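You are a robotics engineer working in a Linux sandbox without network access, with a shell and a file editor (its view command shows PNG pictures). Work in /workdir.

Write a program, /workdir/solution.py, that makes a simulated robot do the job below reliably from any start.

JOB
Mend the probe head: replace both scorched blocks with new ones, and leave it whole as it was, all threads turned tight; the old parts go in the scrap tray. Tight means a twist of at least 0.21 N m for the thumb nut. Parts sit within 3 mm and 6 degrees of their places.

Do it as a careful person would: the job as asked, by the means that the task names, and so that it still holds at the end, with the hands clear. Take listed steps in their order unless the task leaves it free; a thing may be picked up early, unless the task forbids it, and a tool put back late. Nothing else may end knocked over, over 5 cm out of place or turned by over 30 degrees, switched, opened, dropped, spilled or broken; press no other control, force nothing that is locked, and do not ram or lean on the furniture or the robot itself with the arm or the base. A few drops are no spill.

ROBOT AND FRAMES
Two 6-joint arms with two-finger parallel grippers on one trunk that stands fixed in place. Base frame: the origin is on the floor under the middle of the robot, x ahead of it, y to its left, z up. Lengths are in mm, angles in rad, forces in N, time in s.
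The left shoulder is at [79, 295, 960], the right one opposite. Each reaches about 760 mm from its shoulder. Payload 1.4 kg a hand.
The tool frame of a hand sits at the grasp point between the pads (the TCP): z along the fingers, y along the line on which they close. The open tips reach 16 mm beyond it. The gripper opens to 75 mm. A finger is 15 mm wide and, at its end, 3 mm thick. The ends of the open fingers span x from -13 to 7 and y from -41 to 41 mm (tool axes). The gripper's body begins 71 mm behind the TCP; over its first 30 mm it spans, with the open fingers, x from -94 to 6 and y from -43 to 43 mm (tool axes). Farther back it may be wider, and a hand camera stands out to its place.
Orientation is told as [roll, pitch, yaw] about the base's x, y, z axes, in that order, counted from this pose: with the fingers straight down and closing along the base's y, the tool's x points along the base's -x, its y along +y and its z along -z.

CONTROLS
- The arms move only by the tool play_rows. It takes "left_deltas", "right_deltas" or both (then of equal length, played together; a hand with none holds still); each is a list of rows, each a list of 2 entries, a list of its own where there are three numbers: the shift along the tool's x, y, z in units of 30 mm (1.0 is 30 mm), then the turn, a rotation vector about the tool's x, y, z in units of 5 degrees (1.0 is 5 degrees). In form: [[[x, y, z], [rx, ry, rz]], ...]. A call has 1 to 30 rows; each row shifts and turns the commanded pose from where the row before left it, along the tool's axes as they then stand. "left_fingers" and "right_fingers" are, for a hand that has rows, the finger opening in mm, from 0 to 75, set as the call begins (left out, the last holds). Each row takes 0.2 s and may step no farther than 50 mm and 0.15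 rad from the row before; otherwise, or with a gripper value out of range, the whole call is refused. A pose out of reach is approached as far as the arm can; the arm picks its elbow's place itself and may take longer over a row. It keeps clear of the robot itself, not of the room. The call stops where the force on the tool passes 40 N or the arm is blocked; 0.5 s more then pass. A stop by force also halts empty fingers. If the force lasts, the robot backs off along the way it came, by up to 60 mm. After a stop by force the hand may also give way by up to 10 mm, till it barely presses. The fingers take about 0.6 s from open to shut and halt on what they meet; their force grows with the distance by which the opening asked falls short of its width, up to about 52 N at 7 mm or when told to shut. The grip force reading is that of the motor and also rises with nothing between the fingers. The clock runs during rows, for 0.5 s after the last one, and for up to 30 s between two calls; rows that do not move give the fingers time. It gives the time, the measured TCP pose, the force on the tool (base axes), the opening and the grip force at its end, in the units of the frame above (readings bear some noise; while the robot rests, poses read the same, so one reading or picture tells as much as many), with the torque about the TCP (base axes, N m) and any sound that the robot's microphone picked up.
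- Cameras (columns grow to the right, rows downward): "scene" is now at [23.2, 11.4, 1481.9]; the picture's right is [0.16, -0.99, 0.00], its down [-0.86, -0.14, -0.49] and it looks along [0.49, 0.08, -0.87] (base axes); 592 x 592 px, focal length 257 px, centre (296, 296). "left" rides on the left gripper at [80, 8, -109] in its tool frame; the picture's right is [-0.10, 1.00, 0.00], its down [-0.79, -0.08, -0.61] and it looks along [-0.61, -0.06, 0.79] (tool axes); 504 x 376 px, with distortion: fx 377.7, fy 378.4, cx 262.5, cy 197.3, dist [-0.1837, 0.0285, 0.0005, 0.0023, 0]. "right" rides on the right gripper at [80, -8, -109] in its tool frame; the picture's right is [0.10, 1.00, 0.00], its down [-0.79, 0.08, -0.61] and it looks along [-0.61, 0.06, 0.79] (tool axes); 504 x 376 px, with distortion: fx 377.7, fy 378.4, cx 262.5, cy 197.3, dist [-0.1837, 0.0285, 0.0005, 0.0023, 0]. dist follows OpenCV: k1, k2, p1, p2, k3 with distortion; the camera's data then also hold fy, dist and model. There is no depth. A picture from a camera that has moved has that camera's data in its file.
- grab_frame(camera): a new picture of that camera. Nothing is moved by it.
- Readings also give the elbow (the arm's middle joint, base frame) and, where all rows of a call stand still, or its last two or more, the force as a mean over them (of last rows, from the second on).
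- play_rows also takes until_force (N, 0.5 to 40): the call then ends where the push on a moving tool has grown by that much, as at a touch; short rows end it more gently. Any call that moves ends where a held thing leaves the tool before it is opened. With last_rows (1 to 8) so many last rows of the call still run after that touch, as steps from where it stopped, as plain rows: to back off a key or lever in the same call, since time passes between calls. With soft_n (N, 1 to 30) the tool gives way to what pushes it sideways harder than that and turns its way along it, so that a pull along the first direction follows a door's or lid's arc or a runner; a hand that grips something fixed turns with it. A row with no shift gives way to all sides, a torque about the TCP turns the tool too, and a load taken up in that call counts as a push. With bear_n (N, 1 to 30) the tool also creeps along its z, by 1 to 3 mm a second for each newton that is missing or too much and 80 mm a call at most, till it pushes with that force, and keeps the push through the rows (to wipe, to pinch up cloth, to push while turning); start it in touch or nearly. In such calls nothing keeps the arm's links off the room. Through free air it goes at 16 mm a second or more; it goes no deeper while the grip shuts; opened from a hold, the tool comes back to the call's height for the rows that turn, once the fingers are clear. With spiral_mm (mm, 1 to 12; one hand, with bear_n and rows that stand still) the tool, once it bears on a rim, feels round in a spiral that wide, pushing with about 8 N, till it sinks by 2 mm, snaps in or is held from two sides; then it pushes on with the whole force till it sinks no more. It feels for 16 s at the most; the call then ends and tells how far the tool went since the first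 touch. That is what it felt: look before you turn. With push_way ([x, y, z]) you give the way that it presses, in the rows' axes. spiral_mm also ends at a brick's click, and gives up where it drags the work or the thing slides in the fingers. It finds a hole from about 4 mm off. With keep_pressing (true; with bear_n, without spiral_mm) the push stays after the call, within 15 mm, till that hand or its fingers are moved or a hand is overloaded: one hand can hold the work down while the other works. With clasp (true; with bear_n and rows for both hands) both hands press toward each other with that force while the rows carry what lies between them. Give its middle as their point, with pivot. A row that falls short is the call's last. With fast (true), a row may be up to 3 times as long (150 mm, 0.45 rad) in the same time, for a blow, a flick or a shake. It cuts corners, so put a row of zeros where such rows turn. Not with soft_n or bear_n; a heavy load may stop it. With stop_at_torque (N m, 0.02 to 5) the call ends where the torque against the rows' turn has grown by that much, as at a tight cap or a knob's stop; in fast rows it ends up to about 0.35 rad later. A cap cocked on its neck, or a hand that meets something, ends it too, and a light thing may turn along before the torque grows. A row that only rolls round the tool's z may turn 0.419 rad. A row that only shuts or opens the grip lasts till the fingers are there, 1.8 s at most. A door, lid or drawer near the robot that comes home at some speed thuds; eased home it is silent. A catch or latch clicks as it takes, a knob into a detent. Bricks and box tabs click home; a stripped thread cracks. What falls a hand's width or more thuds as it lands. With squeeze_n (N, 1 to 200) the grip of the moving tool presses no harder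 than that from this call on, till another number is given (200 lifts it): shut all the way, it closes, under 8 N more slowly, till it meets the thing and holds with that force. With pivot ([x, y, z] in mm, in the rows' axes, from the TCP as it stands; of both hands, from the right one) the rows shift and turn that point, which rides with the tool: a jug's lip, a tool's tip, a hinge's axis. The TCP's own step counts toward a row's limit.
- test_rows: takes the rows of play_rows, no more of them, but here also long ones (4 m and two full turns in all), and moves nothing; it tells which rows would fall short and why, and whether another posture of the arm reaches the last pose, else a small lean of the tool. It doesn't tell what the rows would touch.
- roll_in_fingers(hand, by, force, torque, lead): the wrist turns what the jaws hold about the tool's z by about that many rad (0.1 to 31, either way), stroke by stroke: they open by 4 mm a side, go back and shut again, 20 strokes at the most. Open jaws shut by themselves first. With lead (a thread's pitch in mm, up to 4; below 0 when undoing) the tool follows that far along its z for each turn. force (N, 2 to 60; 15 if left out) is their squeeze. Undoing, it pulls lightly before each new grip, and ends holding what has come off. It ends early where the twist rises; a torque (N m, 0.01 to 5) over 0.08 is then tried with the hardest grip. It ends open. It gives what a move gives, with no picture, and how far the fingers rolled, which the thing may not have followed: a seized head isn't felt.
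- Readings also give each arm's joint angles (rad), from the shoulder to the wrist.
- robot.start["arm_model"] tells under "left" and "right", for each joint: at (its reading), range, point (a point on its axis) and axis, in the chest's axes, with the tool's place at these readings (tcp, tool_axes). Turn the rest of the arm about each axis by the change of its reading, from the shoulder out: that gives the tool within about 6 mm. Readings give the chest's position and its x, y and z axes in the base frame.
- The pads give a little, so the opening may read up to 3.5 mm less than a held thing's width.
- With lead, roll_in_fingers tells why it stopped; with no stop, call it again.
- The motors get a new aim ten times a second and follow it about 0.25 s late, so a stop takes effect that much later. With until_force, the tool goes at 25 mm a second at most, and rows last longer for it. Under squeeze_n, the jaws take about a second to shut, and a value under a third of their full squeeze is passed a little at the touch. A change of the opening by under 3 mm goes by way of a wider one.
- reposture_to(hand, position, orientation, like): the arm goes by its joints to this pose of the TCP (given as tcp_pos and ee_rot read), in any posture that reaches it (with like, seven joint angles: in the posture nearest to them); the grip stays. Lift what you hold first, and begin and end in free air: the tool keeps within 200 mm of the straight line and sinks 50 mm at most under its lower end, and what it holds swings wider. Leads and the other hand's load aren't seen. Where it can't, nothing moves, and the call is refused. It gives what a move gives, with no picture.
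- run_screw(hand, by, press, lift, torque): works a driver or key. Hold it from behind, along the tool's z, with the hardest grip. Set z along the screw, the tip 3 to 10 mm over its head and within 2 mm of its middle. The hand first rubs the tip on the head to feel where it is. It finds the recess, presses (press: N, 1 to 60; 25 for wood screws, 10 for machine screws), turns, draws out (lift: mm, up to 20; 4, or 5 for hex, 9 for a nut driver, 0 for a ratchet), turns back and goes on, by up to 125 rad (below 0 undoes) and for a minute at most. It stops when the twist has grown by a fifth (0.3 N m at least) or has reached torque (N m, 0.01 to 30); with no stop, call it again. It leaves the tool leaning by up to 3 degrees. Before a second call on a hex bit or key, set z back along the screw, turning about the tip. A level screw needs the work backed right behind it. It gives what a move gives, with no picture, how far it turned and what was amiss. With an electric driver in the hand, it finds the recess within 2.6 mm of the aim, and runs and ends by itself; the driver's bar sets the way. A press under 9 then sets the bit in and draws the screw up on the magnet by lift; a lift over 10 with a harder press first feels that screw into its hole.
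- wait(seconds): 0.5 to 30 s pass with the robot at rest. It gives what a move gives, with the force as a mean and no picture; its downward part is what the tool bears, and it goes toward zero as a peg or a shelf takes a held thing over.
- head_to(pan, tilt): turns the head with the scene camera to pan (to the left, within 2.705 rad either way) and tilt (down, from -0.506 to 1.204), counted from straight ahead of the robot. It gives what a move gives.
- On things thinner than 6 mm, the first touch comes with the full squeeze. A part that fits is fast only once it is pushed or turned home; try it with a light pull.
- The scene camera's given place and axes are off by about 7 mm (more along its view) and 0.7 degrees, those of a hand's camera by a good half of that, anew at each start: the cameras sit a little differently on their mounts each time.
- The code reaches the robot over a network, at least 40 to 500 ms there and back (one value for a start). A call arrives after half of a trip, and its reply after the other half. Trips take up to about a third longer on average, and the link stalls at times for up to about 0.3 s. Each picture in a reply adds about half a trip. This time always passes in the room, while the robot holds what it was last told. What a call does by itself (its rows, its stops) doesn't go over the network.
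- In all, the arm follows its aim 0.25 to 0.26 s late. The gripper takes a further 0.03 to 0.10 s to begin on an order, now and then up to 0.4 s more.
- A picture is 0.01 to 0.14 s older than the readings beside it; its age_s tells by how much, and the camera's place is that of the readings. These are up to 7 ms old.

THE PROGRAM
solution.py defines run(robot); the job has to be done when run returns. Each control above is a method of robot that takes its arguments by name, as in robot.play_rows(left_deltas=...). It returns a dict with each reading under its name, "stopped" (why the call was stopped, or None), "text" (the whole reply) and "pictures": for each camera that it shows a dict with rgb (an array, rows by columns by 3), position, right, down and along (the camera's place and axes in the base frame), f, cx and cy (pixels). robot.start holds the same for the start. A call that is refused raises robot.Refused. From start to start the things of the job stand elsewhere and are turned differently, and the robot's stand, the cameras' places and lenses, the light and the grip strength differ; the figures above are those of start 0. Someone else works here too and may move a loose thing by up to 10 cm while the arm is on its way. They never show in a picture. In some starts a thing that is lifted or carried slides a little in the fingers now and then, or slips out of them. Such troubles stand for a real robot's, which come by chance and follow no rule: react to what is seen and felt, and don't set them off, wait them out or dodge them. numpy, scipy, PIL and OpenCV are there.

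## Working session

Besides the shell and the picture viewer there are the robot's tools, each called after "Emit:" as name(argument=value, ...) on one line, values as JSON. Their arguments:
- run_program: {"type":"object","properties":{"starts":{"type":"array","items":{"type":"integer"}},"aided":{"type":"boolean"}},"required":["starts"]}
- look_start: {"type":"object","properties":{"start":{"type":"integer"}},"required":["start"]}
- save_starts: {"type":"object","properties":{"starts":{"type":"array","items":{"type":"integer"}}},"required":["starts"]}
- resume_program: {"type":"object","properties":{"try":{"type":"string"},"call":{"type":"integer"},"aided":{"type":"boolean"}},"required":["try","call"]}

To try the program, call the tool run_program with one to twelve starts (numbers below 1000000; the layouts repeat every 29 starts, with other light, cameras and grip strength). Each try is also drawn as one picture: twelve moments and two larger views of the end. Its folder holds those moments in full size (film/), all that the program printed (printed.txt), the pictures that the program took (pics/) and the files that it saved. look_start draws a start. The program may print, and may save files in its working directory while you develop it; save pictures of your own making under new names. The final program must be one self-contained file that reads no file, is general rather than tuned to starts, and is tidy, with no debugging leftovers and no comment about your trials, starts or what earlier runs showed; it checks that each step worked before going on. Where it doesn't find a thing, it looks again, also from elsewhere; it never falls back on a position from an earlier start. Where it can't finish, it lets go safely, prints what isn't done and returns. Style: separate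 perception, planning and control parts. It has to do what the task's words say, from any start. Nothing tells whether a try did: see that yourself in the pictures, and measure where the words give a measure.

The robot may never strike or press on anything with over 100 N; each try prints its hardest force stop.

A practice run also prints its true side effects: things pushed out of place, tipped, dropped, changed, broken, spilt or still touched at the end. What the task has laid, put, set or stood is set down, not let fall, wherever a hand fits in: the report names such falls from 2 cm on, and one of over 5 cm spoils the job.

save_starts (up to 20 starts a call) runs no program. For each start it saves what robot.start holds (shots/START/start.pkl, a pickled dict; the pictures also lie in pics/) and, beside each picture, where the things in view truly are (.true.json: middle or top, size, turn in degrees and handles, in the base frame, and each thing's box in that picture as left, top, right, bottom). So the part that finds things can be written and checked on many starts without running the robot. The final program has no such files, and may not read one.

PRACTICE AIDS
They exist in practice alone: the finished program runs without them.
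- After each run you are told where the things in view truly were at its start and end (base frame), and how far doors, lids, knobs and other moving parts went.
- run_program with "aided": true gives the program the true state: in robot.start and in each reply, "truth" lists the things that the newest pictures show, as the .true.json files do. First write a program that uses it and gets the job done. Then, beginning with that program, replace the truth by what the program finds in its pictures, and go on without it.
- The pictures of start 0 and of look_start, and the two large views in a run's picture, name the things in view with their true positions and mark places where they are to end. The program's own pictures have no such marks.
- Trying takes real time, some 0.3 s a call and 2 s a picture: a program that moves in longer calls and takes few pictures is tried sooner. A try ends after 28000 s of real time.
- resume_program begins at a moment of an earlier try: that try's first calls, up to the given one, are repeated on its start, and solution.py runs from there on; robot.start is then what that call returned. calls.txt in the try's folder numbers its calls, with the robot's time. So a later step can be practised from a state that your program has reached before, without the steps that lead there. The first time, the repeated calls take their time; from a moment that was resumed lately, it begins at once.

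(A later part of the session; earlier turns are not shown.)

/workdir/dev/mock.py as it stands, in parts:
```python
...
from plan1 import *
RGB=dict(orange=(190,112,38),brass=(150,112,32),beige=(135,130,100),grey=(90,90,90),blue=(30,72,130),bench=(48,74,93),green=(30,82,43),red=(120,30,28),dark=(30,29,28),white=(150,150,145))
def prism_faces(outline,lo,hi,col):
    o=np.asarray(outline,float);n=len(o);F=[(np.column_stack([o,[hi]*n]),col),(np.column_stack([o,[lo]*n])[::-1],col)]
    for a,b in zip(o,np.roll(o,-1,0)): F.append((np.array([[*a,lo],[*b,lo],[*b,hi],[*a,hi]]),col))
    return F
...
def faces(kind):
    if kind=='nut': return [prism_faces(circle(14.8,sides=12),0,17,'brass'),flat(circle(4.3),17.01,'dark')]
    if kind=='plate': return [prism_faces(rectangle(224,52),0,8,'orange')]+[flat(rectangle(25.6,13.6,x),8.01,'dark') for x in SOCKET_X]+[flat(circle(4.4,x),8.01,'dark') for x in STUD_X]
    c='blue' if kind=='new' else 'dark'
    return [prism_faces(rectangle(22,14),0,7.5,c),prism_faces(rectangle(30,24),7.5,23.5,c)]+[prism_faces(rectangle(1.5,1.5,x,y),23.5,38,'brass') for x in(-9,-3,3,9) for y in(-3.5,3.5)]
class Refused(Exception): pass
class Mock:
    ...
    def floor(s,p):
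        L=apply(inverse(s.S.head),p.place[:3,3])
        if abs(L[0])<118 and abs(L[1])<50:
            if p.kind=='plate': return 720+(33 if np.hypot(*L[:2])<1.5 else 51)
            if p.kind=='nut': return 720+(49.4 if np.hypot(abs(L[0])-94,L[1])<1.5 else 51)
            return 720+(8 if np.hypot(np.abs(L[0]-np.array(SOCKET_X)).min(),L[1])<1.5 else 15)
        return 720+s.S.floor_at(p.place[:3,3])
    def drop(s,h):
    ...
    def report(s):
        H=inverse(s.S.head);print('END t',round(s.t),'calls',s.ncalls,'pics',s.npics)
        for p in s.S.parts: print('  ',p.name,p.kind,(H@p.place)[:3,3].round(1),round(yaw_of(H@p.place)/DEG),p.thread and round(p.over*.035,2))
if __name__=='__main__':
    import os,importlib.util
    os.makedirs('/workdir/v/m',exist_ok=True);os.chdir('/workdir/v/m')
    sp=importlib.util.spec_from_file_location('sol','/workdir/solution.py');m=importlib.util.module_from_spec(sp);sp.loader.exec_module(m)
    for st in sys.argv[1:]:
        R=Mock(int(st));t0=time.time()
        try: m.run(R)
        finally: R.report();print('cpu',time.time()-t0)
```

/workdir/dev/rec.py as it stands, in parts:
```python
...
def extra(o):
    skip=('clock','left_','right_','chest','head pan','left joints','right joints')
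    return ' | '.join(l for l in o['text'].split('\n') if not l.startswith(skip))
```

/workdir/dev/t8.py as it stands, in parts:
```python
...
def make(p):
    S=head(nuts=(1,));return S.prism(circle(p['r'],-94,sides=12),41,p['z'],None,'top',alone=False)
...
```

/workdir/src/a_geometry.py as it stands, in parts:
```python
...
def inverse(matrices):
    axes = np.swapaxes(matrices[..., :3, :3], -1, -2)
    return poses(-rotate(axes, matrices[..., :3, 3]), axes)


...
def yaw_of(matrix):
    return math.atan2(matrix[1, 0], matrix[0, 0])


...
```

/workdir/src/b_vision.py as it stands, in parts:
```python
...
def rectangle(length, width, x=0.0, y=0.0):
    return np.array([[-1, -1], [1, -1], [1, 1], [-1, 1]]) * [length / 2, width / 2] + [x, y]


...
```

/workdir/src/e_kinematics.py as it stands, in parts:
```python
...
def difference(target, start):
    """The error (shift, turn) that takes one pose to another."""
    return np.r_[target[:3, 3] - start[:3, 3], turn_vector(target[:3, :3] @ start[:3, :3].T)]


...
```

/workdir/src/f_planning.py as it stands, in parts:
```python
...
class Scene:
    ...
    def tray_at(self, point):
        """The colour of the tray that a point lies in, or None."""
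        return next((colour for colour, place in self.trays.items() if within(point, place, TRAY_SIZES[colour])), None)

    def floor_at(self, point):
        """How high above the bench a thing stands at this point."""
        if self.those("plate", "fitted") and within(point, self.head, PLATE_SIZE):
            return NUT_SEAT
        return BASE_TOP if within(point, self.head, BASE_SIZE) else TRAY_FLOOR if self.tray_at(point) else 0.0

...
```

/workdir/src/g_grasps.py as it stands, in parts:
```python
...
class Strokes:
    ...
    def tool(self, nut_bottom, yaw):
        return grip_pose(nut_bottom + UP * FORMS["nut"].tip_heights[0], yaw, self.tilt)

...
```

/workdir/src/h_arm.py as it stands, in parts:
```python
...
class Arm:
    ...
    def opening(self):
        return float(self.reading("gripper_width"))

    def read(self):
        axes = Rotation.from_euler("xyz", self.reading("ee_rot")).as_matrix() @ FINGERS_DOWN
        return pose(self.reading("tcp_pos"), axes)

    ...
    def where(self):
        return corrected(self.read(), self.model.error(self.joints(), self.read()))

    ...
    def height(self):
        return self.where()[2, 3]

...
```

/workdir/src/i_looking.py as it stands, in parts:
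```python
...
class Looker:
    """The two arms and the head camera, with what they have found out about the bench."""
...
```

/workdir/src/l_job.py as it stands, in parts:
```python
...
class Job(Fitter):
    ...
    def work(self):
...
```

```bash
    def fetch(self, part, targets, models=None, tilts=FITTING_TILTS):
        """Takes a part with a grip that suits one of the targets, by way of the bench if need be."""
        for _ in range(3):
            arm = self.pick(part, targets, models, straight_only=True, tilts=tilts)
            if arm:
                return arm
            spots = partial(relay_spots, models or self.models, self.scene, part, targets(), tilts)
            arm = self.pick(part, spots)
            if arm is None:
                break
            self.set_aside(arm, spots)
        raise Trouble(f"no hand can take the {part.name} to its place")

    def look_with_load(self, arm, free=True):
        """A view that also renews how the held part sits in the fingers."""
        view = self.look(arm, free=free)
        hold = fit_held(view, arm.load.form, arm.hold)
        if hold is not None:
            arm.hold = hold
        return view

    def sink(self, arm, drop=0.0, limit=8):
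        """Lowers the hand by a drop, and on in short steps until it no longer follows."""
        if drop > 0.5:
            self.check(arm, arm.nudge(-UP * drop, 8))
        for _ in range(limit):
            before = arm.height()
            self.check(arm, arm.nudge(-UP * 2.5))
            if before - arm.height() < 1.2:
                break

    def let_go(self, arm, state, place):
        part, arm.load = arm.load, None
        part.place, part.state = place, state
        arm.set_fingers(arm.opening() + 9)
        self.check(arm, arm.nudge(UP * 30, 12))

    def put_down(self, arm, targets, hover, is_free):
        """Sets the held part down on the best of the targets that a look shows to be free."""
        part, tried = arm.load, []
        for _ in range(8):
            places, costs = targets()
            fresh = np.array([not any(near_each_other(place, other, 20) for other in tried) for place in places], bool)
            place = best_target(arm.model, self.scene, part, arm.hold, arm.width, (places[fresh], costs[fresh]))[0]
            if place is None:
                break
            tried.append(place)
            try:
                self.travel(arm, shifted(place, UP * hover) @ inverse(arm.hold))
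            except NoWay:
                continue
            if is_free(self.look_with_load(arm), place):
                tool = place @ inverse(arm.hold)
                self.check(arm, arm.move(shifted(tool, UP * 7), 12))
                self.sink(arm, arm.height() - tool[2, 3], 4)
                return self.let_go(arm, "loose", self.scene.standing(arm.load_place()))
        raise Trouble(f"there is no place to set the {part.name} down")

    def set_aside(self, arm, spots=None):
        """Stands the held part on the bare bench."""
        form = arm.load.form

        def is_free(view, place):
            others = Shape().add(form.shape, arm.load_place()).add(self.scene.obstacles())
            return is_bare(view, apply(place, ring(*form.size[:2] + 10, 0, 6)), others)

        self.put_down(arm, spots or partial(self.scene.bench_spots, arm.load), 18, is_free)

    def scrap(self, part):
        """Stands an old block in the scrap tray."""
        scene = self.scene

        def is_free(view, place):
            if not self.see_tray("red", view):
                self.set_aside(arm)
                self.search_tray("red")
                raise Trouble("the scrap tray was no longer where it had been")
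            return scene.scrap_room(place) > 22 and np.isfinite(
                best_target(arm.model, scene, part, arm.hold, arm.width, (place[None], np.zeros(1)))[1])

        arm = self.fetch(part, scene.scrap_spots, tilts=TILTS)
        self.put_down(arm, scene.scrap_spots, TRAY_SIZES["red"][2] + 6, is_free)
        self.make_sure_of(arm, part)

    def align(self, arm, seat):
        """Holds the part just short of entering its seat, by what the camera shows of the part and of the head."""
        form = arm.load.form
        self.travel(arm, shifted(seat, UP * form.hover) @ inverse(arm.hold))
        for _ in range(4):
            if not self.look_with_load(arm).fixed:
                raise Trouble("the camera does not find the head under the hand")
            tool = shifted(seat, UP * (form.rim + 3)) @ inverse(arm.hold)
            miss = difference(tool, arm.where())
            if np.linalg.norm(miss[:2]) < 0.6 and abs(miss[2]) < 2 and np.linalg.norm(miss[3:]) < 0.6 * DEG:
                break
            if miss[2] < -6:
                arm.settle(shifted(tool, -UP * miss[2]), 1.5, 1.0 * DEG, 2, 4.0)
                self.check(arm, arm.nudge(UP * (tool[2, 3] + 1 - arm.height()), 10))
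            arm.settle(tool, 0.4, 0.35 * DEG, 6, 1.5)

    def circle_round(self, arm, radius, swing=0.0):
        """Leads the command out and back along a spiral, swinging it to and fro about the upright."""
        shares = np.linspace(0, 1, 25)[1:]
        angles, sizes = 6 * math.pi * shares, np.minimum(0.4 + 0.75 * shares, 4.2 * (1 - shares))
        changes = np.zeros((len(shares), 6))
        changes[:, 0], changes[:, 1] = radius * sizes * np.cos(angles), radius * sizes * np.sin(angles)
        changes[:, 5] = swing * sizes * np.sin(1.7 * angles)
        self.check(arm, arm.play(corrected(np.tile(arm.command, (len(changes), 1, 1)), changes)))

    def feel_in(self, arm, seat):
        """Lowers the aligned part onto its seat, feeling round where it catches. Tells whether it got there."""
        form = arm.load.form
        self.sink(arm, arm.load_place()[2, 3] - seat[2, 3] - form.rim)
        for radius in (3.0, 5.0, 7.0):
            if arm.load_place()[2, 3] < seat[2, 3] + 2.5:
                break
            self.check(arm, arm.nudge(UP * 1.5))
            self.circle_round(arm, radius, radius * 8 / form.size[0] * DEG)
            self.sink(arm)
        self.check(arm, arm.nudge(-UP * 3))
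        view = self.look_with_load(arm, free=False)
        return np.linalg.norm((view.tool @ arm.hold)[:3, 3] - seat[:3, 3]) < 3.0

    def fit(self, part, seats):
        """Puts a block or the plate on one of the seats."""
        targets = np.array(seats), np.zeros(len(seats))
        arm = self.fetch(part, lambda: targets)
        for _ in range(4):
            seat = best_target(arm.model, self.scene, part, arm.hold, arm.width, targets)[0]
            if seat is None:
                raise Trouble(f"the {part.name} sits too far askew in the fingers")
            self.align(arm, seat)
            if self.feel_in(arm, seat):
                part.seat = seat
                self.let_go(arm, "fitted", seat)
                return self.check_seat(arm, part)
            self.check(arm, arm.nudge(UP * (seat[2, 3] + part.form.hover - arm.load_place()[2, 3] - arm.lag()[2]), 8))
        raise Trouble(f"the {part.name} does not go in")

    def check_seat(self, arm, part):
        """Looks at a part that has just been fitted, from elsewhere too if it doesn't seem to be in its seat."""
        further = (view for _, view in self.views_of(part.seat[:3, 3], 200, 2, part))
        part.secure = any(self.is_seated(part, view) for view in itertools.chain([self.look(arm, part)], further))
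        if not part.secure:
            part.state = "lost"
            raise Trouble(f"the {part.name} is not in its seat")

    def come_clear(self, arm):
        """After trouble: lets go of what isn't a load, or of a load that is stuck, and rises."""
        if arm.load and not arm.holds():
            arm.load.place, arm.load.state, arm.load = arm.load_place(), "lost", None
        if not arm.load and arm.reading("grasp_force") > 10:
            arm.set_fingers(arm.opening() + 10)
        if Space(arm.model, self.scene, arm.opening(), arm.load, arm.hold).gaps(arm.where()[None], True)[0] < 15:
            stop = arm.nudge(UP * (25 - arm.lag()[2]), 8, until_force=25)
            if arm.load and (stop or arm.lag()[2] > 7):
                arm.nudge(-UP * arm.lag()[2])
                self.let_go(arm, "lost", arm.load_place())
E
cat > src/k_nuts.py <<'E'
# =============================================================================
# Control, part 4: the thumb nuts
# =============================================================================

STROKE_GRIP, LEAD = 20.0, PITCH / (2 * math.pi)
SEATING_TORQUE, WANTED_TORQUE, LEAST_TORQUE = 0.15, 0.38, 0.29


class Fitter(Handler):
    """Turns the thumb nuts, stroke by stroke about their studs."""

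    def ready_strokes(self, nut):
        strokes = plan_strokes(self.models, self.scene, nut)
        if strokes is None:
            raise Trouble(f"no hand can turn the {nut.name}")
        arm = self.arms[strokes.side]
        self.calibrate(arm)
        return arm, plan_strokes([arm.model], self.scene, nut) or strokes

    def swing(self, arm, strokes, bottom, start, end, fingers, offset=np.eye(4), **options):
        """Sets the fingers, then turns the hand about a nut from one yaw to another. Shut, they follow the thread."""
        turns = np.linspace(0, end - start, 2 + int(abs(end - start) / (3 * DEG)))[1:]
        rises = turns * LEAD * (fingers != STROKE_OPENING)
        way = strokes.tool(bottom + np.outer(rises, UP), start + turns) @ offset
        return arm.follow(way, angle=0.36, pause=1, fingers=fingers, fast=True, **options)

    def stroke(self, arm, strokes, nut, start, end, **options):
        """Grips the nut and turns it. Tells whether the torque ended that."""
        stop = self.swing(arm, strokes, nut.place[:3, 3], start, end, STROKE_GRIP, **options)
        if arm.opening() < 24:
            raise Trouble(f"the fingers have lost the {nut.name}")
        self.check(arm, stop if stop and "torque" not in stop else None)
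        self.set_rise(nut, nut.place[2, 3] - nut.seat[2, 3] + LEAD * (strokes.yaw(arm.where()) - start))
        return bool(stop)

    def swing_back(self, arm, strokes, nut, end):
        self.check(arm, self.swing(arm, strokes, nut.place[:3, 3], strokes.yaw(arm.where()), end, STROKE_OPENING))
        arm.anchor()

    @staticmethod
    def set_rise(nut, rise):
        nut.place = shifted(nut.seat, UP * np.clip(rise, 0, THREAD_TOP + 0.5 - NUT_SEAT))

    def see_nut(self, arm, nut):
        """Looks how far above its seat the nut is. Its reckoned height stands unless that is clearly another."""
        reckoned = nut.place[2, 3] - nut.seat[2, 3]
        rise = nut_rise(self.look(arm, nut), nut.seat, reckoned)
        if rise is not None and abs(rise - reckoned) > 1.6:
            self.set_rise(nut, rise)
        return rise

    def straddle(self, arm, strokes, nut, yaws):
        """Looks at the nut from each of the yaws, and goes down round it at the last."""
        seen = False
        for yaw in yaws:
            self.travel(arm, standoff(strokes.tool(nut.place[:3, 3], yaw), 24), STROKE_OPENING)
            seen |= self.see_nut(arm, nut) is not None
        if not seen:
            nut.state = "lost"
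            raise Trouble(f"the {nut.name} is not on its stud")
        tool = strokes.tool(nut.place[:3, 3], yaws[-1])
        self.check(arm, arm.move(shifted(tool, UP * 14), 16))
        arm.settle(shifted(tool, UP * 14), 2.0, 1.5 * DEG, 2, 4.0)
        self.check(arm, arm.nudge(UP * (tool[2, 3] - arm.height()), 9, until_force=14))

    def comes_up(self, arm):
        """Pulls lightly at the gripped nut. If it holds, the pull is taken back."""
        start, command = arm.height(), arm.command
        for pull, least in ((5.5 - min(0.0, arm.lag()[2] + 1), 1.3), (6.5, 5.5)):
            stop = arm.nudge(UP * pull, 8)
            if stop or arm.height() - start < least:
                arm.glide(command[None], 8)
                return False
        return True

    def unscrew(self, nut):
        """Turns a nut off its stud and stands it on the bench."""
        arm, strokes = self.ready_strokes(nut)
        low, high = strokes.low, strokes.high
        self.straddle(arm, strokes, nut, (high, (low + high) / 2, low))
        nut.secure = False
        for count in range(1, math.ceil(13 * 2 * math.pi / (high - low))):
            self.stroke(arm, strokes, nut, low, high)
            if nut.place[2, 3] > self.scene.head[2, 3] + THREAD_TOP - 1.3 * PITCH:
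                hold = inverse(arm.where()) @ nut.place
                if self.comes_up(arm):
                    nut.place = arm.where() @ hold
                    self.grasped(arm, nut, nut.form.size[0])
                    return self.set_aside(arm)
            self.swing_back(arm, strokes, nut, low)
            if count % 4 == 0:
                self.see_nut(arm, nut)
        raise Trouble(f"the {nut.name} does not come off")

    def screw_on(self, nut):
        """Puts a nut on its stud unless it is there already, runs it down and turns it tight."""
        arm, strokes = self.ready_strokes(nut)
        if nut.state == "fitted":
            self.straddle(arm, strokes, nut, (strokes.low, strokes.high))
        else:
            self.put_on(arm, strokes, nut)
        self.run_down(arm, strokes, nut)
        self.tighten(arm, strokes, nut)

    def put_on(self, arm, strokes, nut):
        """Sets the nut on its stud and turns it by a stroke, until a light pull shows that the thread has caught."""
        stud, top = nut.seat[:3, 3], THREAD_TOP - NUT_SEAT
        seats = planar(stud, np.arange(0, 360, 15) * DEG)
        self.fetch(nut, lambda: (seats, np.zeros(len(seats))), [arm.model], [strokes.tilt])
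        for radius in (2.5, 3.5, 5.0, 6.0, 7.0):
            first = strokes.tool(stud, strokes.high)
            seat = upright(stud, yaw_of(first @ arm.hold))
            self.align(arm, seat)
            self.sink(arm, arm.load_place()[2, 3] - seat[2, 3] - nut.form.rim, 2)
            self.circle_round(arm, radius)
            self.swing(arm, strokes, stud + UP * (top - 2.5), strokes.high, strokes.low, None,
                       inverse(first) @ seat @ inverse(arm.hold))
            self.check(arm)
            if not self.comes_up(arm):
                arm.load, nut.state = None, "fitted"
                self.set_rise(nut, top - LEAD * (strokes.high - strokes.low))
                return self.swing_back(arm, strokes, nut, strokes.high)
        raise Trouble(f"the {nut.name} does not catch its thread")

    def run_down(self, arm, strokes, nut):
        for count in range(1, math.ceil(13 * 2 * math.pi / (strokes.high - strokes.low))):
            stopped = self.stroke(arm, strokes, nut, strokes.high, strokes.low, stop_at_torque=SEATING_TORQUE)
            self.swing_back(arm, strokes, nut, strokes.high)
            if stopped or count % 4 == 1:
                rise = self.see_nut(arm, nut)
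                if stopped and (nut.place[2, 3] - nut.seat[2, 3] if rise is None else rise) < 1.6:
                    return self.set_rise(nut, 0)
        raise Trouble(f"the {nut.name} does not come down on the plate")

    def tighten(self, arm, strokes, nut):
        """Turns on in small steps until the twist, beyond what the open hand reads, is well over the one asked."""
        stud, twist = nut.seat[:3, 3], 0.0
        for attempt in range(6):
            yaw = strokes.high - (10 + 7 * attempt) * DEG
            self.swing_back(arm, strokes, nut, strokes.high)
            self.swing_back(arm, strokes, nut, yaw)
            idle = arm.reading("torque")[2]
            arm.set_fingers(0)
            for step in np.arange(1, 13) * 3 * DEG:
                self.check(arm, arm.move(strokes.tool(stud, yaw - step)))
                twist = max(twist, arm.reading("torque")[2] - idle)
                if twist > WANTED_TORQUE:
                    break
            arm.set_fingers(STROKE_OPENING)
            if twist > (LEAST_TORQUE if attempt else WANTED_TORQUE):
                break
        self.check(arm, arm.nudge(UP * 26, 12))
        rise = self.see_nut(arm, nut)
        nut.secure = twist > LEAST_TORQUE and rise is not None and rise < 1.6
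        if not nut.secure:
            raise Trouble(f"the {nut.name} is not down and tight")
E
cat > src/l_job.py <<'E'
# =============================================================================
# The job
# =============================================================================

TRIES_PER_STEP = 5


class Job(Fitter):
    """Works out from the state of the parts which step comes next, and takes it."""

    def __init__(self, robot):
        super().__init__(robot)
        self.plate, self.blocks_known = None, False

    def take_stock(self):
        self.survey()
        scene = self.scene

        def fitted(name, kind, x, height):
            scene.parts.append(Part(name, kind, scene.seat(x, height), scene.seat(x, height)))
            return scene.parts[-1]

        for end, x in zip(("left", "right"), STUD_X):
            fitted(f"{end} thumb nut", "nut", x, NUT_SEAT)
        for number, x in enumerate(SOCKET_X, 1):
            fitted(f"block from socket {number}", "new", x, BLOCK_SEAT).secure = False
        self.plate = fitted("guard plate", "plate", 0, PLATE_SEAT)
        grip = best_hop(self.models, scene, self.plate, scene.bench_spots(self.plate))
        if grip:
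            scene.kept_free = Shape().add(Shape().box(PLATE_SIZE[0] + 20, PLATE_SIZE[1] + 50, 0, 10), grip.target)

    def remove_plate(self):
        self.scene.kept_free = Shape()
        arm = self.pick(self.plate, partial(self.scene.bench_spots, self.plate))
        if arm is None:
            raise Trouble("no hand can take the guard plate")
        self.set_aside(arm)

    def sort_blocks(self):
        """Tells the scorched blocks in the open head from the sound ones."""
        scene, kinds = self.scene, {}
        blocks = scene.those("new", "fitted")
        for _, view in self.views_of(scene.head[:3, 3] + UP * 30, 210, 4):
            for block in blocks if view.fixed else ():
                kinds[block] = kind_of_block(view, block.seat, scene.obstacles(block)) or kinds.get(block)
            if Counter(kinds.values()) == {"old": 2, "new": len(blocks) - 2}:
                for block in blocks:
                    block.kind, block.secure = kinds[block], True
                self.blocks_known = True
                return
        raise Trouble("the two scorched blocks can't be told from the others")

    def find_spares(self):
        scene = self.scene
        for _, view in self.views_round(scene.trays["green"][:3, 3]):
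            self.see_tray("green", view)
            for fit in self.unknown_parts("new", view):
                if scene.tray_at(fit.place[:3, 3]) == "green" or fit.support > 0.6:
                    number = len(scene.those("new")) - 1
                    scene.parts.append(Part(f"spare block {number}", "new", scene.standing(fit.place)))
            if len(scene.those("new", "loose")) >= len(scene.empty_sockets()):
                return
        raise Trouble("not enough spare blocks are to be found")

    def fit_spare(self, spare):
        self.fit(spare, [seat @ upright([0, 0, 0], yaw) for seat in self.scene.empty_sockets() for yaw in (0, math.pi)])

    def is_mended(self):
        return self.blocks_known and len(self.scene.those("new", "fitted")) == len(SOCKET_X)

    def steps(self):
        """The steps that can be taken now, by name, the most pressing first."""
        if self.plate is None:
            yield "find the probe head and the trays", self.take_stock
            return
        scene, plate = self.scene, self.plate
        for arm in self.arms.values():
            if arm.load:
                yield f"set the {arm.load.name} down", partial(self.set_aside, arm)
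                return
        for part in scene.parts:
            if part.state == "lost":
                yield f"find the {part.name}", partial(self.search, part)
        for block in scene.those("old", "fitted", "loose"):
            yield f"scrap the {block.name}", partial(self.scrap, block)
        if self.is_mended():
            if plate.state == "loose":
                yield "put the guard plate back", partial(self.fit, plate, [plate.seat])
            for nut in scene.those("nut", "fitted", "loose"):
                if plate.state == "fitted" and not nut.secure:
                    yield f"screw the {nut.name} on tight", partial(self.screw_on, nut)
        elif plate.state == "fitted":
            for nut in scene.those("nut", "fitted"):
                yield f"unscrew the {nut.name}", partial(self.unscrew, nut)
            if not scene.those("nut", "fitted"):
                yield "take the guard plate off", self.remove_plate
        elif not self.blocks_known:
            yield "find the scorched blocks", self.sort_blocks
        elif scene.empty_sockets():
            if len(scene.those("new", "loose", "lost")) < len(scene.empty_sockets()):
                yield "find the spare blocks", self.find_spares
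            for spare in sorted(scene.those("new", "loose"), key=lambda part: np.linalg.norm(part.place[:2, 3])):
                yield f"fit the {spare.name}", partial(self.fit_spare, spare)

    def not_done(self):
        if self.plate is None:
            return ["the whole job"]
        scene = self.scene
        checks = {"the scorched blocks replaced": self.is_mended(),
                  "the old blocks in the scrap tray": len(scene.those("old", "scrapped")) == 2,
                  "the guard plate in its seat": self.plate.state == "fitted"}
        checks.update({f"the {nut.name} tight": nut.secure for nut in scene.those("nut")})
        return [name for name, done in checks.items() if not done]

    def attempt(self, name, action):
        """Takes a step, and gets the hands clear if it goes wrong. Tells whether it worked."""
        try:
            action()
            return True
        except Trouble as trouble:
            print(f"Could not {name}: {trouble}.")
        for arm in self.arms.values():
            if self.plate and not arm.parked:
                try:
                    self.come_clear(arm)
                except Trouble as trouble:
                    print(f"Could not get the {arm.side} hand clear: {trouble}.")
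        return False

    def lay_down(self, arm):
        """The last resort for a load with no free spot: lowers it where it is until it rests, and lets go."""
        self.sink(arm, limit=80)
        self.let_go(arm, "lost", arm.load_place())

    def work(self):
        taken = Counter()
        while True:
            name, action = next(((name, action) for name, action in self.steps() if taken[name] < TRIES_PER_STEP),
                                (None, None))
            if name is None:
                break
            taken[name] += 1
            self.attempt(name, action)
        for arm in self.arms.values():
            if arm.load:
                self.attempt(f"lay the {arm.load.name} down", partial(self.lay_down, arm))
            if self.plate:
                self.attempt(f"park the {arm.side} arm", partial(self.park, arm))
        missing = self.not_done()
        print("Not done: " + "; ".join(missing) + "." if missing else "The probe head is mended.")


def run(robot):
    Job(robot).work()
E
python - <<'E'
def sub(f,a,b):
    s=open(f).read();assert s.count(a)==1,(f,a,s.count(a));open(f,'w').write(s.replace(a,b))
sub('/workdir/src/f_planning.py','''    def move_tray(self''','''    def standing(self, place):
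        """The pose of a thing that stands upright at this place."""
        return upright([*place[:2, 3], BENCH_Z + self.floor_at(place[:3, 3])], yaw_of(place))

    def move_tray(self''')
E
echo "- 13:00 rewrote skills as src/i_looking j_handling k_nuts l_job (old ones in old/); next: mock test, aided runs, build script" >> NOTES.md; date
```

```text
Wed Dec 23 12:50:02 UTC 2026
```

```bash
cd /workdir && cat > dev/tail.py <<'E'


# ---- dev tracing (not part of the final program) ----
import pickle,traceback,time
np.set_printoptions(suppress=True,precision=2,linewidth=220)
class Rec:
    def __init__(s,r,offset=0): s.r=r;s.start=r.start;s.Refused=r.Refused;s.log=[('start',{},r.start)];s.offset=offset;s.notes={}
    def n(s): return s.offset+len(s.log)-1
    def __getattr__(s,n):
        def f(**k):
            o=getattr(s.r,n)(**k);s.log.append((n,k,o if n=='grab_frame' else {**o,'pictures':{}}));return o
        return f
    def save(s): pickle.dump(s.log,open('log.pkl','wb'));pickle.dump(s.notes,open('notes.pkl','wb'));TR.flush()
TR=open('trace.txt','w')
def tr(*a): print(*a,file=TR)
def caller():
    skip=('<lambda>','<genexpr>','play','glide','follow','look','work','attempt','run','caller','<module>','go','_play','_look')
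    names=[f.name for f in traceback.extract_stack()[::-1] if f.filename==caller.__code__.co_filename and f.name not in skip]
    return '<'.join(names[:4])
_play=Arm.play
def play(a,commands,fingers=None,**k):
    r=_play(a,commands,fingers,**k);o=a.link.readings;lag=a.lag();W=a.where()
    J=a.link.robot.job;H=inverse(J.scene.head) if J.scene else np.eye(4)
    ld='' if not a.load else 'load %s'%(H@W@a.hold)[:3,3].round(1)
    tr(f'[{a.link.robot.n()}] t={o["clock"]:.0f} {a.side[0]} {caller()} n={len(commands)}',f'f={fingers:.0f}' if fingers is not None else '','tcp',(H@W)[:3,3].round(1),'lag',lag[:3].round(1),(lag[3:]/DEG).round(1),'F',np.round(o[a.side+'_ft_force']),'Tz',round(o[a.side+'_torque'][2],2),'w',a.opening(),ld,(r or '')[:40])
    return r
Arm.play=play
_look=Looker.look
def look(J,arm,without=None,free=True):
    before=arm.where();v=_look(J,arm,without,free);R=J.link.robot;d=difference(v.tool,before)
    tr(f'[{R.n()}] LOOK {arm.side[0]} {caller()} fixed={v.fixed}',d[:3].round(1),(d[3:]/DEG).round(2),'tilt',round(math.acos(min(1,-v.tool[2,2]))/DEG))
    R.notes[R.n()]=dict(side=arm.side,camera=v.camera,tool=v.tool,fixed=v.fixed,tic=arm.tool_in_camera,opening=arm.opening(),load=arm.load and arm.load.kind,hold=arm.hold,head=J.scene.head,parts=[(p.name,p.kind,p.state,p.place.copy(),p.secure,p.seat) for p in J.scene.parts],trays=dict(J.scene.trays),leaflet=J.scene.leaflet,i=len(R.log)-1,caller=caller(),without=without and without.name)
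    return v
Looker.look=look
_held=fit_held
def fit_held(view,form,hold):
    h=_held(view,form,hold);d=None if h is None else difference(h,hold)
    tr('      hold',d if d is None else (d[:3].round(1),(d[3:]/DEG).round(1)));return h
_rise=nut_rise
def nut_rise(view,seat,expected):
    r=_rise(view,seat,expected);tr('      rise',r and round(r,1),'reckoned',round(expected,1));return r
_see=Looker.see_part
def see_part(J,arm,part,view):
    before=part.place;z=arm.height();r=_see(J,arm,part,view);d=difference(part.place,before)
    tr('      see',part.name,r,d[:3].round(1),round(d[5]/DEG,1),'dz',round(arm.height()-z,1));return r
Looker.see_part=see_part
def keep(J,name):
    R=J.link.robot;J.link.robot=None;rd=J.link.readings;J.link.readings={k:v for k,v in rd.items() if k not in('pictures',)}
    pickle.dump((J,R.n()),open(f'ck_{R.n()}.pkl','wb'));J.link.robot=R;J.link.readings=rd
    tr('STEP',name,'from call',R.n(),'t',rd['clock']);TR.flush()
_attempt=Job.attempt
def attempt(J,name,action):
    keep(J,name)
    def traced():
        try: action()
        except Trouble as t: tr('TROUBLE',t);raise
    return _attempt(J,name,traced)
Job.attempt=attempt
import sys as _sys,types as _types
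_m=_types.ModuleType('devsol');_sys.modules['devsol']=_m
for _k,_v in list(globals().items()):
    if isinstance(_v,type) and _v.__module__==Job.__module__ and _v is not Job: _v.__module__='devsol';setattr(_m,_k,_v)
Job.__module__='devsol';_m.Job=Job
def begin(robot,ck=None):
    if ck is None:
        R=Rec(robot);J=Job(R)
    else:
        J,n=pickle.load(open(ck,'rb'));R=Rec(robot,n);J.link.robot=R
        for p in J.scene.parts if J.scene else (): p.place=np.array(p.place)
    R.job=J
    return R,J
def run(robot):
    R,J=begin(robot,CK)
    try: J.work()
    finally: R.save()
E
cat > dev/build.py <<'E'
"""build.py [final | dev [checkpoint] [extra.py]]"""
import glob,sys
s='\n\n'.join(open(f).read() for f in sorted(glob.glob('/workdir/src/[a-z]_*.py')))
if sys.argv[1]=='dev':
    ck=[a for a in sys.argv[2:] if a.endswith('.pkl')]
    s+=open('/workdir/dev/tail.py').read()+f'CK={("/workdir/"+ck[0] if ck else None)!r}\n'
    for a in sys.argv[2:]:
        if a.endswith('.py'): s+=open(a).read()
open('/workdir/solution.py','w').write(s)
E
python - <<'E'
s=open('/workdir/dev/mock.py').read()
s=s.replace("dark=(30,29,28)","dark=(30,29,28),brown=(52,42,32)").replace("c='blue' if kind=='new' else 'dark'","c='blue' if kind=='new' else 'brown'")
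s=s.replace("prism_faces(rectangle(22,14),0,7.5,c),prism_faces(rectangle(30,24),7.5,23.5,c)","prism_faces(rectangle(22,14),0,7,c),prism_faces(rectangle(30,24),7,22.2,c)").replace("x,y),23.5,38","x,y),22.2,38")
s=s.replace("""    os.makedirs('/workdir/v/m',exist_ok=True);os.chdir('/workdir/v/m')
    sp=importlib.util.spec_from_file_location('sol','/workdir/solution.py');m=importlib.util.module_from_spec(sp);sp.loader.exec_module(m)
    for st in sys.argv[1:]:
        R=Mock(int(st));t0=time.time()
        try: m.run(R)
        finally: R.report();print('cpu',time.time()-t0)""","""    import traceback
    src=open('/workdir/solution.py').read()
    for st in sys.argv[1:]:
        os.makedirs(f'/workdir/v/m/{st}',exist_ok=True);os.chdir(f'/workdir/v/m/{st}');open('sol.py','w').write(src)
        sp=importlib.util.spec_from_file_location('sol',os.path.abspath('sol.py'));m=importlib.util.module_from_spec(sp);sp.loader.exec_module(m)
        R=Mock(int(st)%29,seed=int(st));t0=time.time();print('START',st)
        if os.environ.get('EV'): import events;R.events=events.make(os.environ['EV'],int(st))
        try: m.run(R)
        except Exception: traceback.print_exc(file=sys.stdout)
        R.report();print('cpu',round(time.time()-t0),flush=True)""")
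s=s.replace("""        for p in s.S.parts: print('  ',p.name,p.kind,(H@p.place)[:3,3].round(1),round(yaw_of(H@p.place)/DEG),p.thread and round(p.over*.035,2))""","""        print('   '+' | '.join(f"{p.name} {'RED' if s.S.tray_at(p.place[:3,3])=='red' else (H@p.place)[:3,3].round().astype(int)}"+(f' T{p.over*.035:.2f}' if p.thread else '') for p in s.S.parts))""")
s=s.replace("return 720+s.S.floor_at(p.place[:3,3])","return 720+(4 if s.S.tray_at(p.place[:3,3]) else 0)")
open('/workdir/dev/mock.py','w').write(s)
E
python dev/build.py dev && cd dev && timeout 550 python mock.py 0
```

```text
START 0
MOCK touch right -2.8 [14.13 -0.03 30.52]
MOCK touch right -2.8 [14.13 -0.03 30.52]
MOCK touch left -2.8 [-58.11   0.02  29.84]
MOCK touch left -2.8 [-58.11   0.02  29.84]
The probe head is mended.
END t 858 calls 371 pics 69
   nutA [-94   0  41] T0.42 | nutB [94  0 41] T0.46 | plate [ 0  1 33] | b0 RED | b1 [-19   0   8] | b2 RED | b3 [57  0  8] | spare [20  0  8] | spare [-57   0   8]
cpu 43
```

```bash
cd /workdir/dev && (OMP_NUM_THREADS=1 nohup nice python mock.py 1 2 4 8 10 14 16 17 19 21 23 3 5 6 7 9 11 12 13 15 18 20 22 24 25 26 27 28 > /workdir/v/mock_all.txt 2>&1 &) ; sleep 2
```

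```text
(no output)
```

Emit:
run_program(starts=[0,14,2,16], aided=true)

```text
start 0: the program ran to its end; ended at 1047 s after 666 calls; force stops 0; side effects: none; picture: runs/016_start0/film.png
truly, at the start (base frame, mm): guard plate middle [460.0, 35.0, 757.0], turned -45.0 degrees; probe block middle [592.0, -173.0, 743.0], turned 57.0 degrees; probe block middle [446.0, 49.0, 747.0], turned -45.0 degrees; probe block middle [622.0, -98.0, 743.0], turned 129.0 degrees; probe block middle [500.0, -5.0, 747.0], turned -45.0 degrees; thumb nut middle [393.0, 102.0, 769.0], turned -45.0 degrees; thumb nut middle [526.0, -31.0, 769.0], turned -45.0 degrees; scorched block middle [419.0, 76.0, 747.0], turned -45.0 degrees; scorched block middle [473.0, 22.0, 747.0], turned -45.0 degrees; scrap tray top [353.0, 265.0, 724.0], turned -43.0 degrees; scrap tray middle [353.0, 265.0, 735.0], turned -43.0 degrees; green spares tray middle [609.0, -146.0, 728.0], turned -33.0 degrees
truly, at the end (base frame, mm): guard plate middle [459.0, 35.0, 757.0], turned -45.0 degrees; probe block middle [473.0, 22.0, 747.0], turned -45.0 degrees; probe block middle [446.0, 49.0, 747.0], turned -45.0 degrees; probe block middle [419.0, 76.0, 747.0], turned 135.0 degrees; probe block middle [500.0, -5.0, 747.0], turned -45.0 degrees; thumb nut middle [393.0, 102.0, 769.0], turned -17.0 degrees; thumb nut middle [526.0, -31.0, 769.0], turned 149.0 degrees; scorched block middle [340.0, 236.0, 743.0], turned 16.0 degrees; scorched block middle [367.0, 293.0, 743.0], turned 16.0 degrees; scrap tray top [353.0, 265.0, 724.0], turned -43.0 degrees; scrap tray middle [353.0, 265.0, 735.0], turned -43.0 degrees; mailer right outer wall middle [-18.0, 499.0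, 721.0], turned to 0.0 degrees (shut 90.0, open 0.0); mailer right front ear middle [-88.0, 439.0, 721.0], turned to -0.0 degrees (shut 90.0, open 0.0); mailer right lid wing middle [100.0, 643.0, 721.0], turned to 0.0 degrees (shut 90.0, open 0.0)
truly, parts that move: mailer right outer wall turns from 90 (shut) to 0 (open) degrees: 0 at the start, 0 to 0 on the way, 0 at the end; mailer right back ear turns from 90 (shut) to 0 (open) degrees: 0 at the start, 0 to 0 on the way, 0 at the end; mailer right front ear turns from 90 (shut) to 0 (open) degrees: -0 at the start, -0 to -0 on the way, -0 at the end; mailer right lid wing turns from 90 (shut) to 0 (open) degrees: 0 at the start, 0 to 0 on the way, 0 at the end; mailer right inner wall turns from 90 (shut) to 0 (open) degrees: 0 at the start, 0 to 0 on the way, 0 at the end
The probe head is mended.

start 14: the program ran to its end; ended at 1076 s after 623 calls; force stops 0; side effects: none; picture: runs/016_start14/film.png
truly, at the start (base frame, mm): guard plate middle [389.0, 35.0, 757.0], turned -45.0 degrees; probe block middle [521.0, -176.0, 743.0], turned -31.0 degrees; probe block middle [375.0, 49.0, 747.0], turned -45.0 degrees; probe block middle [581.0, -170.0, 743.0], turned 40.0 degrees; probe block middle [429.0, -5.0, 747.0], turned -45.0 degrees; thumb nut middle [322.0, 102.0, 769.0], turned -45.0 degrees; thumb nut middle [455.0, -31.0, 769.0], turned -45.0 degrees; scorched block middle [349.0, 76.0, 747.0], turned -45.0 degrees; scorched block middle [402.0, 22.0, 747.0], turned -45.0 degrees; scrap tray top [246.0, 232.0, 724.0], turned -29.0 degrees; scrap tray middle [246.0, 232.0, 735.0], turned -29.0 degrees; leaflet middle [550.0, 282.0, 853.0], turned -48.0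 degrees; green spares tray middle [554.0, -188.0, 728.0], turned -56.0 degrees
truly, at the end (base frame, mm): guard plate middle [389.0, 35.0, 757.0], turned -45.0 degrees; probe block middle [349.0, 76.0, 747.0], turned 135.0 degrees; probe block middle [375.0, 49.0, 747.0], turned -45.0 degrees; probe block middle [402.0, 22.0, 747.0], turned -45.0 degrees; probe block middle [429.0, -5.0, 747.0], turned -45.0 degrees; thumb nut middle [322.0, 102.0, 769.0], turned 76.0 degrees; thumb nut middle [455.0, -31.0, 769.0], turned 28.0 degrees; scorched block middle [233.0, 201.0, 743.0], turned -89.0 degrees; scorched block middle [271.0, 246.0, 743.0], turned 63.0 degrees; scrap tray top [246.0, 232.0, 724.0], turned -29.0 degrees; scrap tray middle [246.0, 232.0, 735.0], turned -29.0 degrees; leaflet middle [550.0, 282.0, 853.0], turned -48.0 degrees; mailer right back ear middle [-29.0, 569.0, 721.0], turned to 0.0 degrees (shut 90.0, open 0.0); mailer right outer wall middle [-88.0, 499.0, 721.0], turned to 0.0 degrees (shut 90.0, open 0.0)
truly, parts that move: mailer right back ear turns from 90 (shut) to 0 (open) degrees: 0 at the start, 0 to 0 on the way, 0 at the end; mailer right outer wall turns from 90 (shut) to 0 (open) degrees: 0 at the start, 0 to 0 on the way, 0 at the end; mailer right lid wing turns from 90 (shut) to 0 (open) degrees: 0 at the start, 0 to 0 on the way, 0 at the end; mailer right inner wall turns from 90 (shut) to 0 (open) degrees: 0 at the start, 0 to 0 on the way, 0 at the end
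Could not fit the spare block 1: the spare block 1 sits too far askew in the fingers.
Could not screw the left thumb nut on tight: the left thumb nut does not catch its thread.
The probe head is mended.

start 2: the program ran to its end; ended at 1466 s after 946 calls; force stops 0; side effects: none; picture: runs/016_start2/film.png
truly, at the start (base frame, mm): guard plate middle [500.0, -50.0, 757.0], turned -90.0 degrees; probe block middle [477.0, -320.0, 743.0], turned 7.0 degrees; probe block middle [541.0, -312.0, 743.0], turned 13.0 degrees; probe block middle [500.0, -107.0, 747.0], turned -90.0 degrees; thumb nut middle [500.0, 44.0, 769.0], turned -90.0 degrees; thumb nut middle [500.0, -144.0, 769.0], turned -90.0 degrees; scorched block middle [500.0, 7.0, 747.0], turned -90.0 degrees; scorched block middle [500.0, -69.0, 747.0], turned -90.0 degrees; scrap tray top [562.0, 153.0, 724.0], turned -100.0 degrees; scrap tray middle [562.0, 153.0, 735.0], turned -100.0 degrees; green spares tray middle [509.0, -316.0, 728.0], turned -83.0 degrees; fuse carton middle [430.0, 435.0, 728.0], turned -95.0 degrees; screw carton middle [530.0, 438.0, 728.0], turned -87.0 degrees
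truly, at the end (base frame, mm): guard plate middle [499.0, -50.0, 757.0], turned -90.0 degrees; probe block middle [500.0, -69.0, 747.0], turned 90.0 degrees; probe block middle [500.0, -31.0, 747.0], turned -90.0 degrees; probe block middle [500.0, 7.0, 747.0], turned 90.0 degrees; probe block middle [500.0, -107.0, 747.0], turned -90.0 degrees; thumb nut middle [500.0, 44.0, 769.0], turned 17.0 degrees; thumb nut middle [519.0, -141.0, 769.0], turned 73.0 degrees; scorched block middle [586.0, 135.0, 743.0], turned -11.0 degrees; scorched block middle [538.0, 170.0, 743.0], turned -100.0 degrees; scrap tray top [562.0, 153.0, 724.0], turned -100.0 degrees; fuse carton middle [430.0, 435.0, 728.0], turned -95.0 degrees; green spares tray middle [509.0, -316.0, 728.0], turned -83.0 degrees; screw carton middle [530.0, 438.0, 728.0], turned -87.0 degrees
truly, parts that move: mailer right front ear turns from 90 (shut) to 0 (open) degrees: -0 at the start, -0 to -0 on the way, -0 at the end; mailer right inner wall turns from 90 (shut) to 0 (open) degrees: 0 at the start, 0 to 0 on the way, 0 at the end
Could not screw the right thumb nut on tight: the right thumb nut does not catch its thread.
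Could not screw the right thumb nut on tight: the right thumb nut does not catch its thread.
Could not screw the right thumb nut on tight: the fingers have lost the right thumb nut.
Could not screw the right thumb nut on tight: the right thumb nut is not on its stud.
Could not find the right thumb nut: the right thumb nut is not to be found.
Could not find the right thumb nut: the right thumb nut is not to be found.
Could not find the right thumb nut: the right thumb nut is not to be found.
Could not find the right thumb nut: the right thumb nut is not to be found.
Could not find the right thumb nut: the right thumb nut is not to be found.
Not done: the right thumb nut tight.

start 16: the program ran to its end; ended at 399 s after 193 calls; force stops 0; side effects: none; picture: runs/016_start16/film.png
truly, at the start (base frame, mm): guard plate middle [460.0, -35.0, 757.0], turned -45.0 degrees; probe block middle [722.0, -171.0, 743.0], turned 82.0 degrees; probe block middle [446.0, -22.0, 747.0], turned -45.0 degrees; probe block middle [704.0, -100.0, 743.0], turned 88.0 degrees; probe block middle [500.0, -76.0, 747.0], turned -45.0 degrees; thumb nut middle [393.0, 31.0, 769.0], turned -45.0 degrees; thumb nut middle [526.0, -102.0, 769.0], turned -45.0 degrees; scorched block middle [419.0, 5.0, 747.0], turned -45.0 degrees; scorched block middle [473.0, -49.0, 747.0], turned -45.0 degrees; scrap tray top [269.0, 124.0, 724.0], turned -47.0 degrees; scrap tray middle [269.0, 124.0, 735.0], turned -47.0 degrees; leaflet middle [497.0, 197.0, 853.0], turned -51.0 degrees; green spares tray middle [699.0, -132.0, 728.0], turned -8.0 degrees
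truly, at the end (base frame, mm): guard plate middle [418.0, -161.0, 732.0], turned -45.0 degrees; probe block middle [722.0, -171.0, 743.0], turned 82.0 degrees; probe block middle [446.0, -22.0, 747.0], turned -45.0 degrees; probe block middle [704.0, -100.0, 743.0], turned 88.0 degrees; probe block middle [500.0, -76.0, 747.0], turned -45.0 degrees; thumb nut middle [281.0, -25.0, 728.0], turned -96.0 degrees; scorched block middle [250.0, 102.0, 743.0], turned -138.0 degrees; scorched block middle [299.0, 134.0, 743.0], turned 162.0 degrees; scrap tray top [269.0, 124.0, 724.0], turned -47.0 degrees; scrap tray middle [269.0, 124.0, 735.0], turned -47.0 degrees; leaflet middle [497.0, 197.0, 853.0], turned -51.0 degrees; mailer right lid wing middle [100.0, 573.0, 721.0], turned to 0.0 degrees (shut 90.0, open 0.0); mailer right front ear middle [-88.0, 368.0, 721.0], turned to -0.0 degrees (shut 90.0, open 0.0); mailer back wall middle [-47.0, 589.0, 721.0], turned to -0.0 degrees (shut 90.0, open 0.0)
truly, parts that move: mailer right lid wing turns from 90 (shut) to 0 (open) degrees: 0 at the start, 0 to 0 on the way, 0 at the end; mailer right front ear turns from 90 (shut) to 0 (open) degrees: -0 at the start, -0 to -0 on the way, -0 at the end; mailer back wall turns from 90 (shut) to 0 (open) degrees: -0 at the start, -0 to -0 on the way, -0 at the end; mailer right inner wall turns from 90 (shut) to 0 (open) degrees: 0 at the start, 0 to 0 on the way, 0 at the end; mailer right wall top turns from 90 (shut) to 0 (open) degrees: 0 at the start, 0 to 0 on the way, 0 at the end; mailer right back ear turns from 90 (shut) to 0 (open) degrees: 0 at the start, 0 to 0 on the way, 0 at the end; mailer right outer wall turns from 90 (shut) to 0 (open) degrees: 0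 at the start, 0 to 0 on the way, 0 at the end
Could not unscrew the right thumb nut: the right hand was stopped: stopped in row 24 (right hand): the held thing left the tool; the commanded pose is now the measured one.
Could not fit the spare block 2: no hand can take the spare block 2 to its place.
Could not fit the spare block 2: no hand can take the spare block 2 to its place.
Could not fit the spare block 2: no hand can take the spare block 2 to its place.
Could not fit the spare block 2: no hand can take the spare block 2 to its place.
Could not fit the spare block 2: no hand can take the spare block 2 to its place.
Could not fit the spare block 1: no hand can take the spare block 1 to its place.
Could not fit the spare block 1: no hand can take the spare block 1 to its place.
Could not fit the spare block 1: no hand can take the spare block 1 to its place.
Could not fit the spare block 1: no hand can take the spare block 1 to its place.
Could not fit the spare block 1: no hand can take the spare block 1 to its place.
Not done: the scorched blocks replaced; the guard plate in its seat; the left thumb nut tight; the right thumb nut tight.
```

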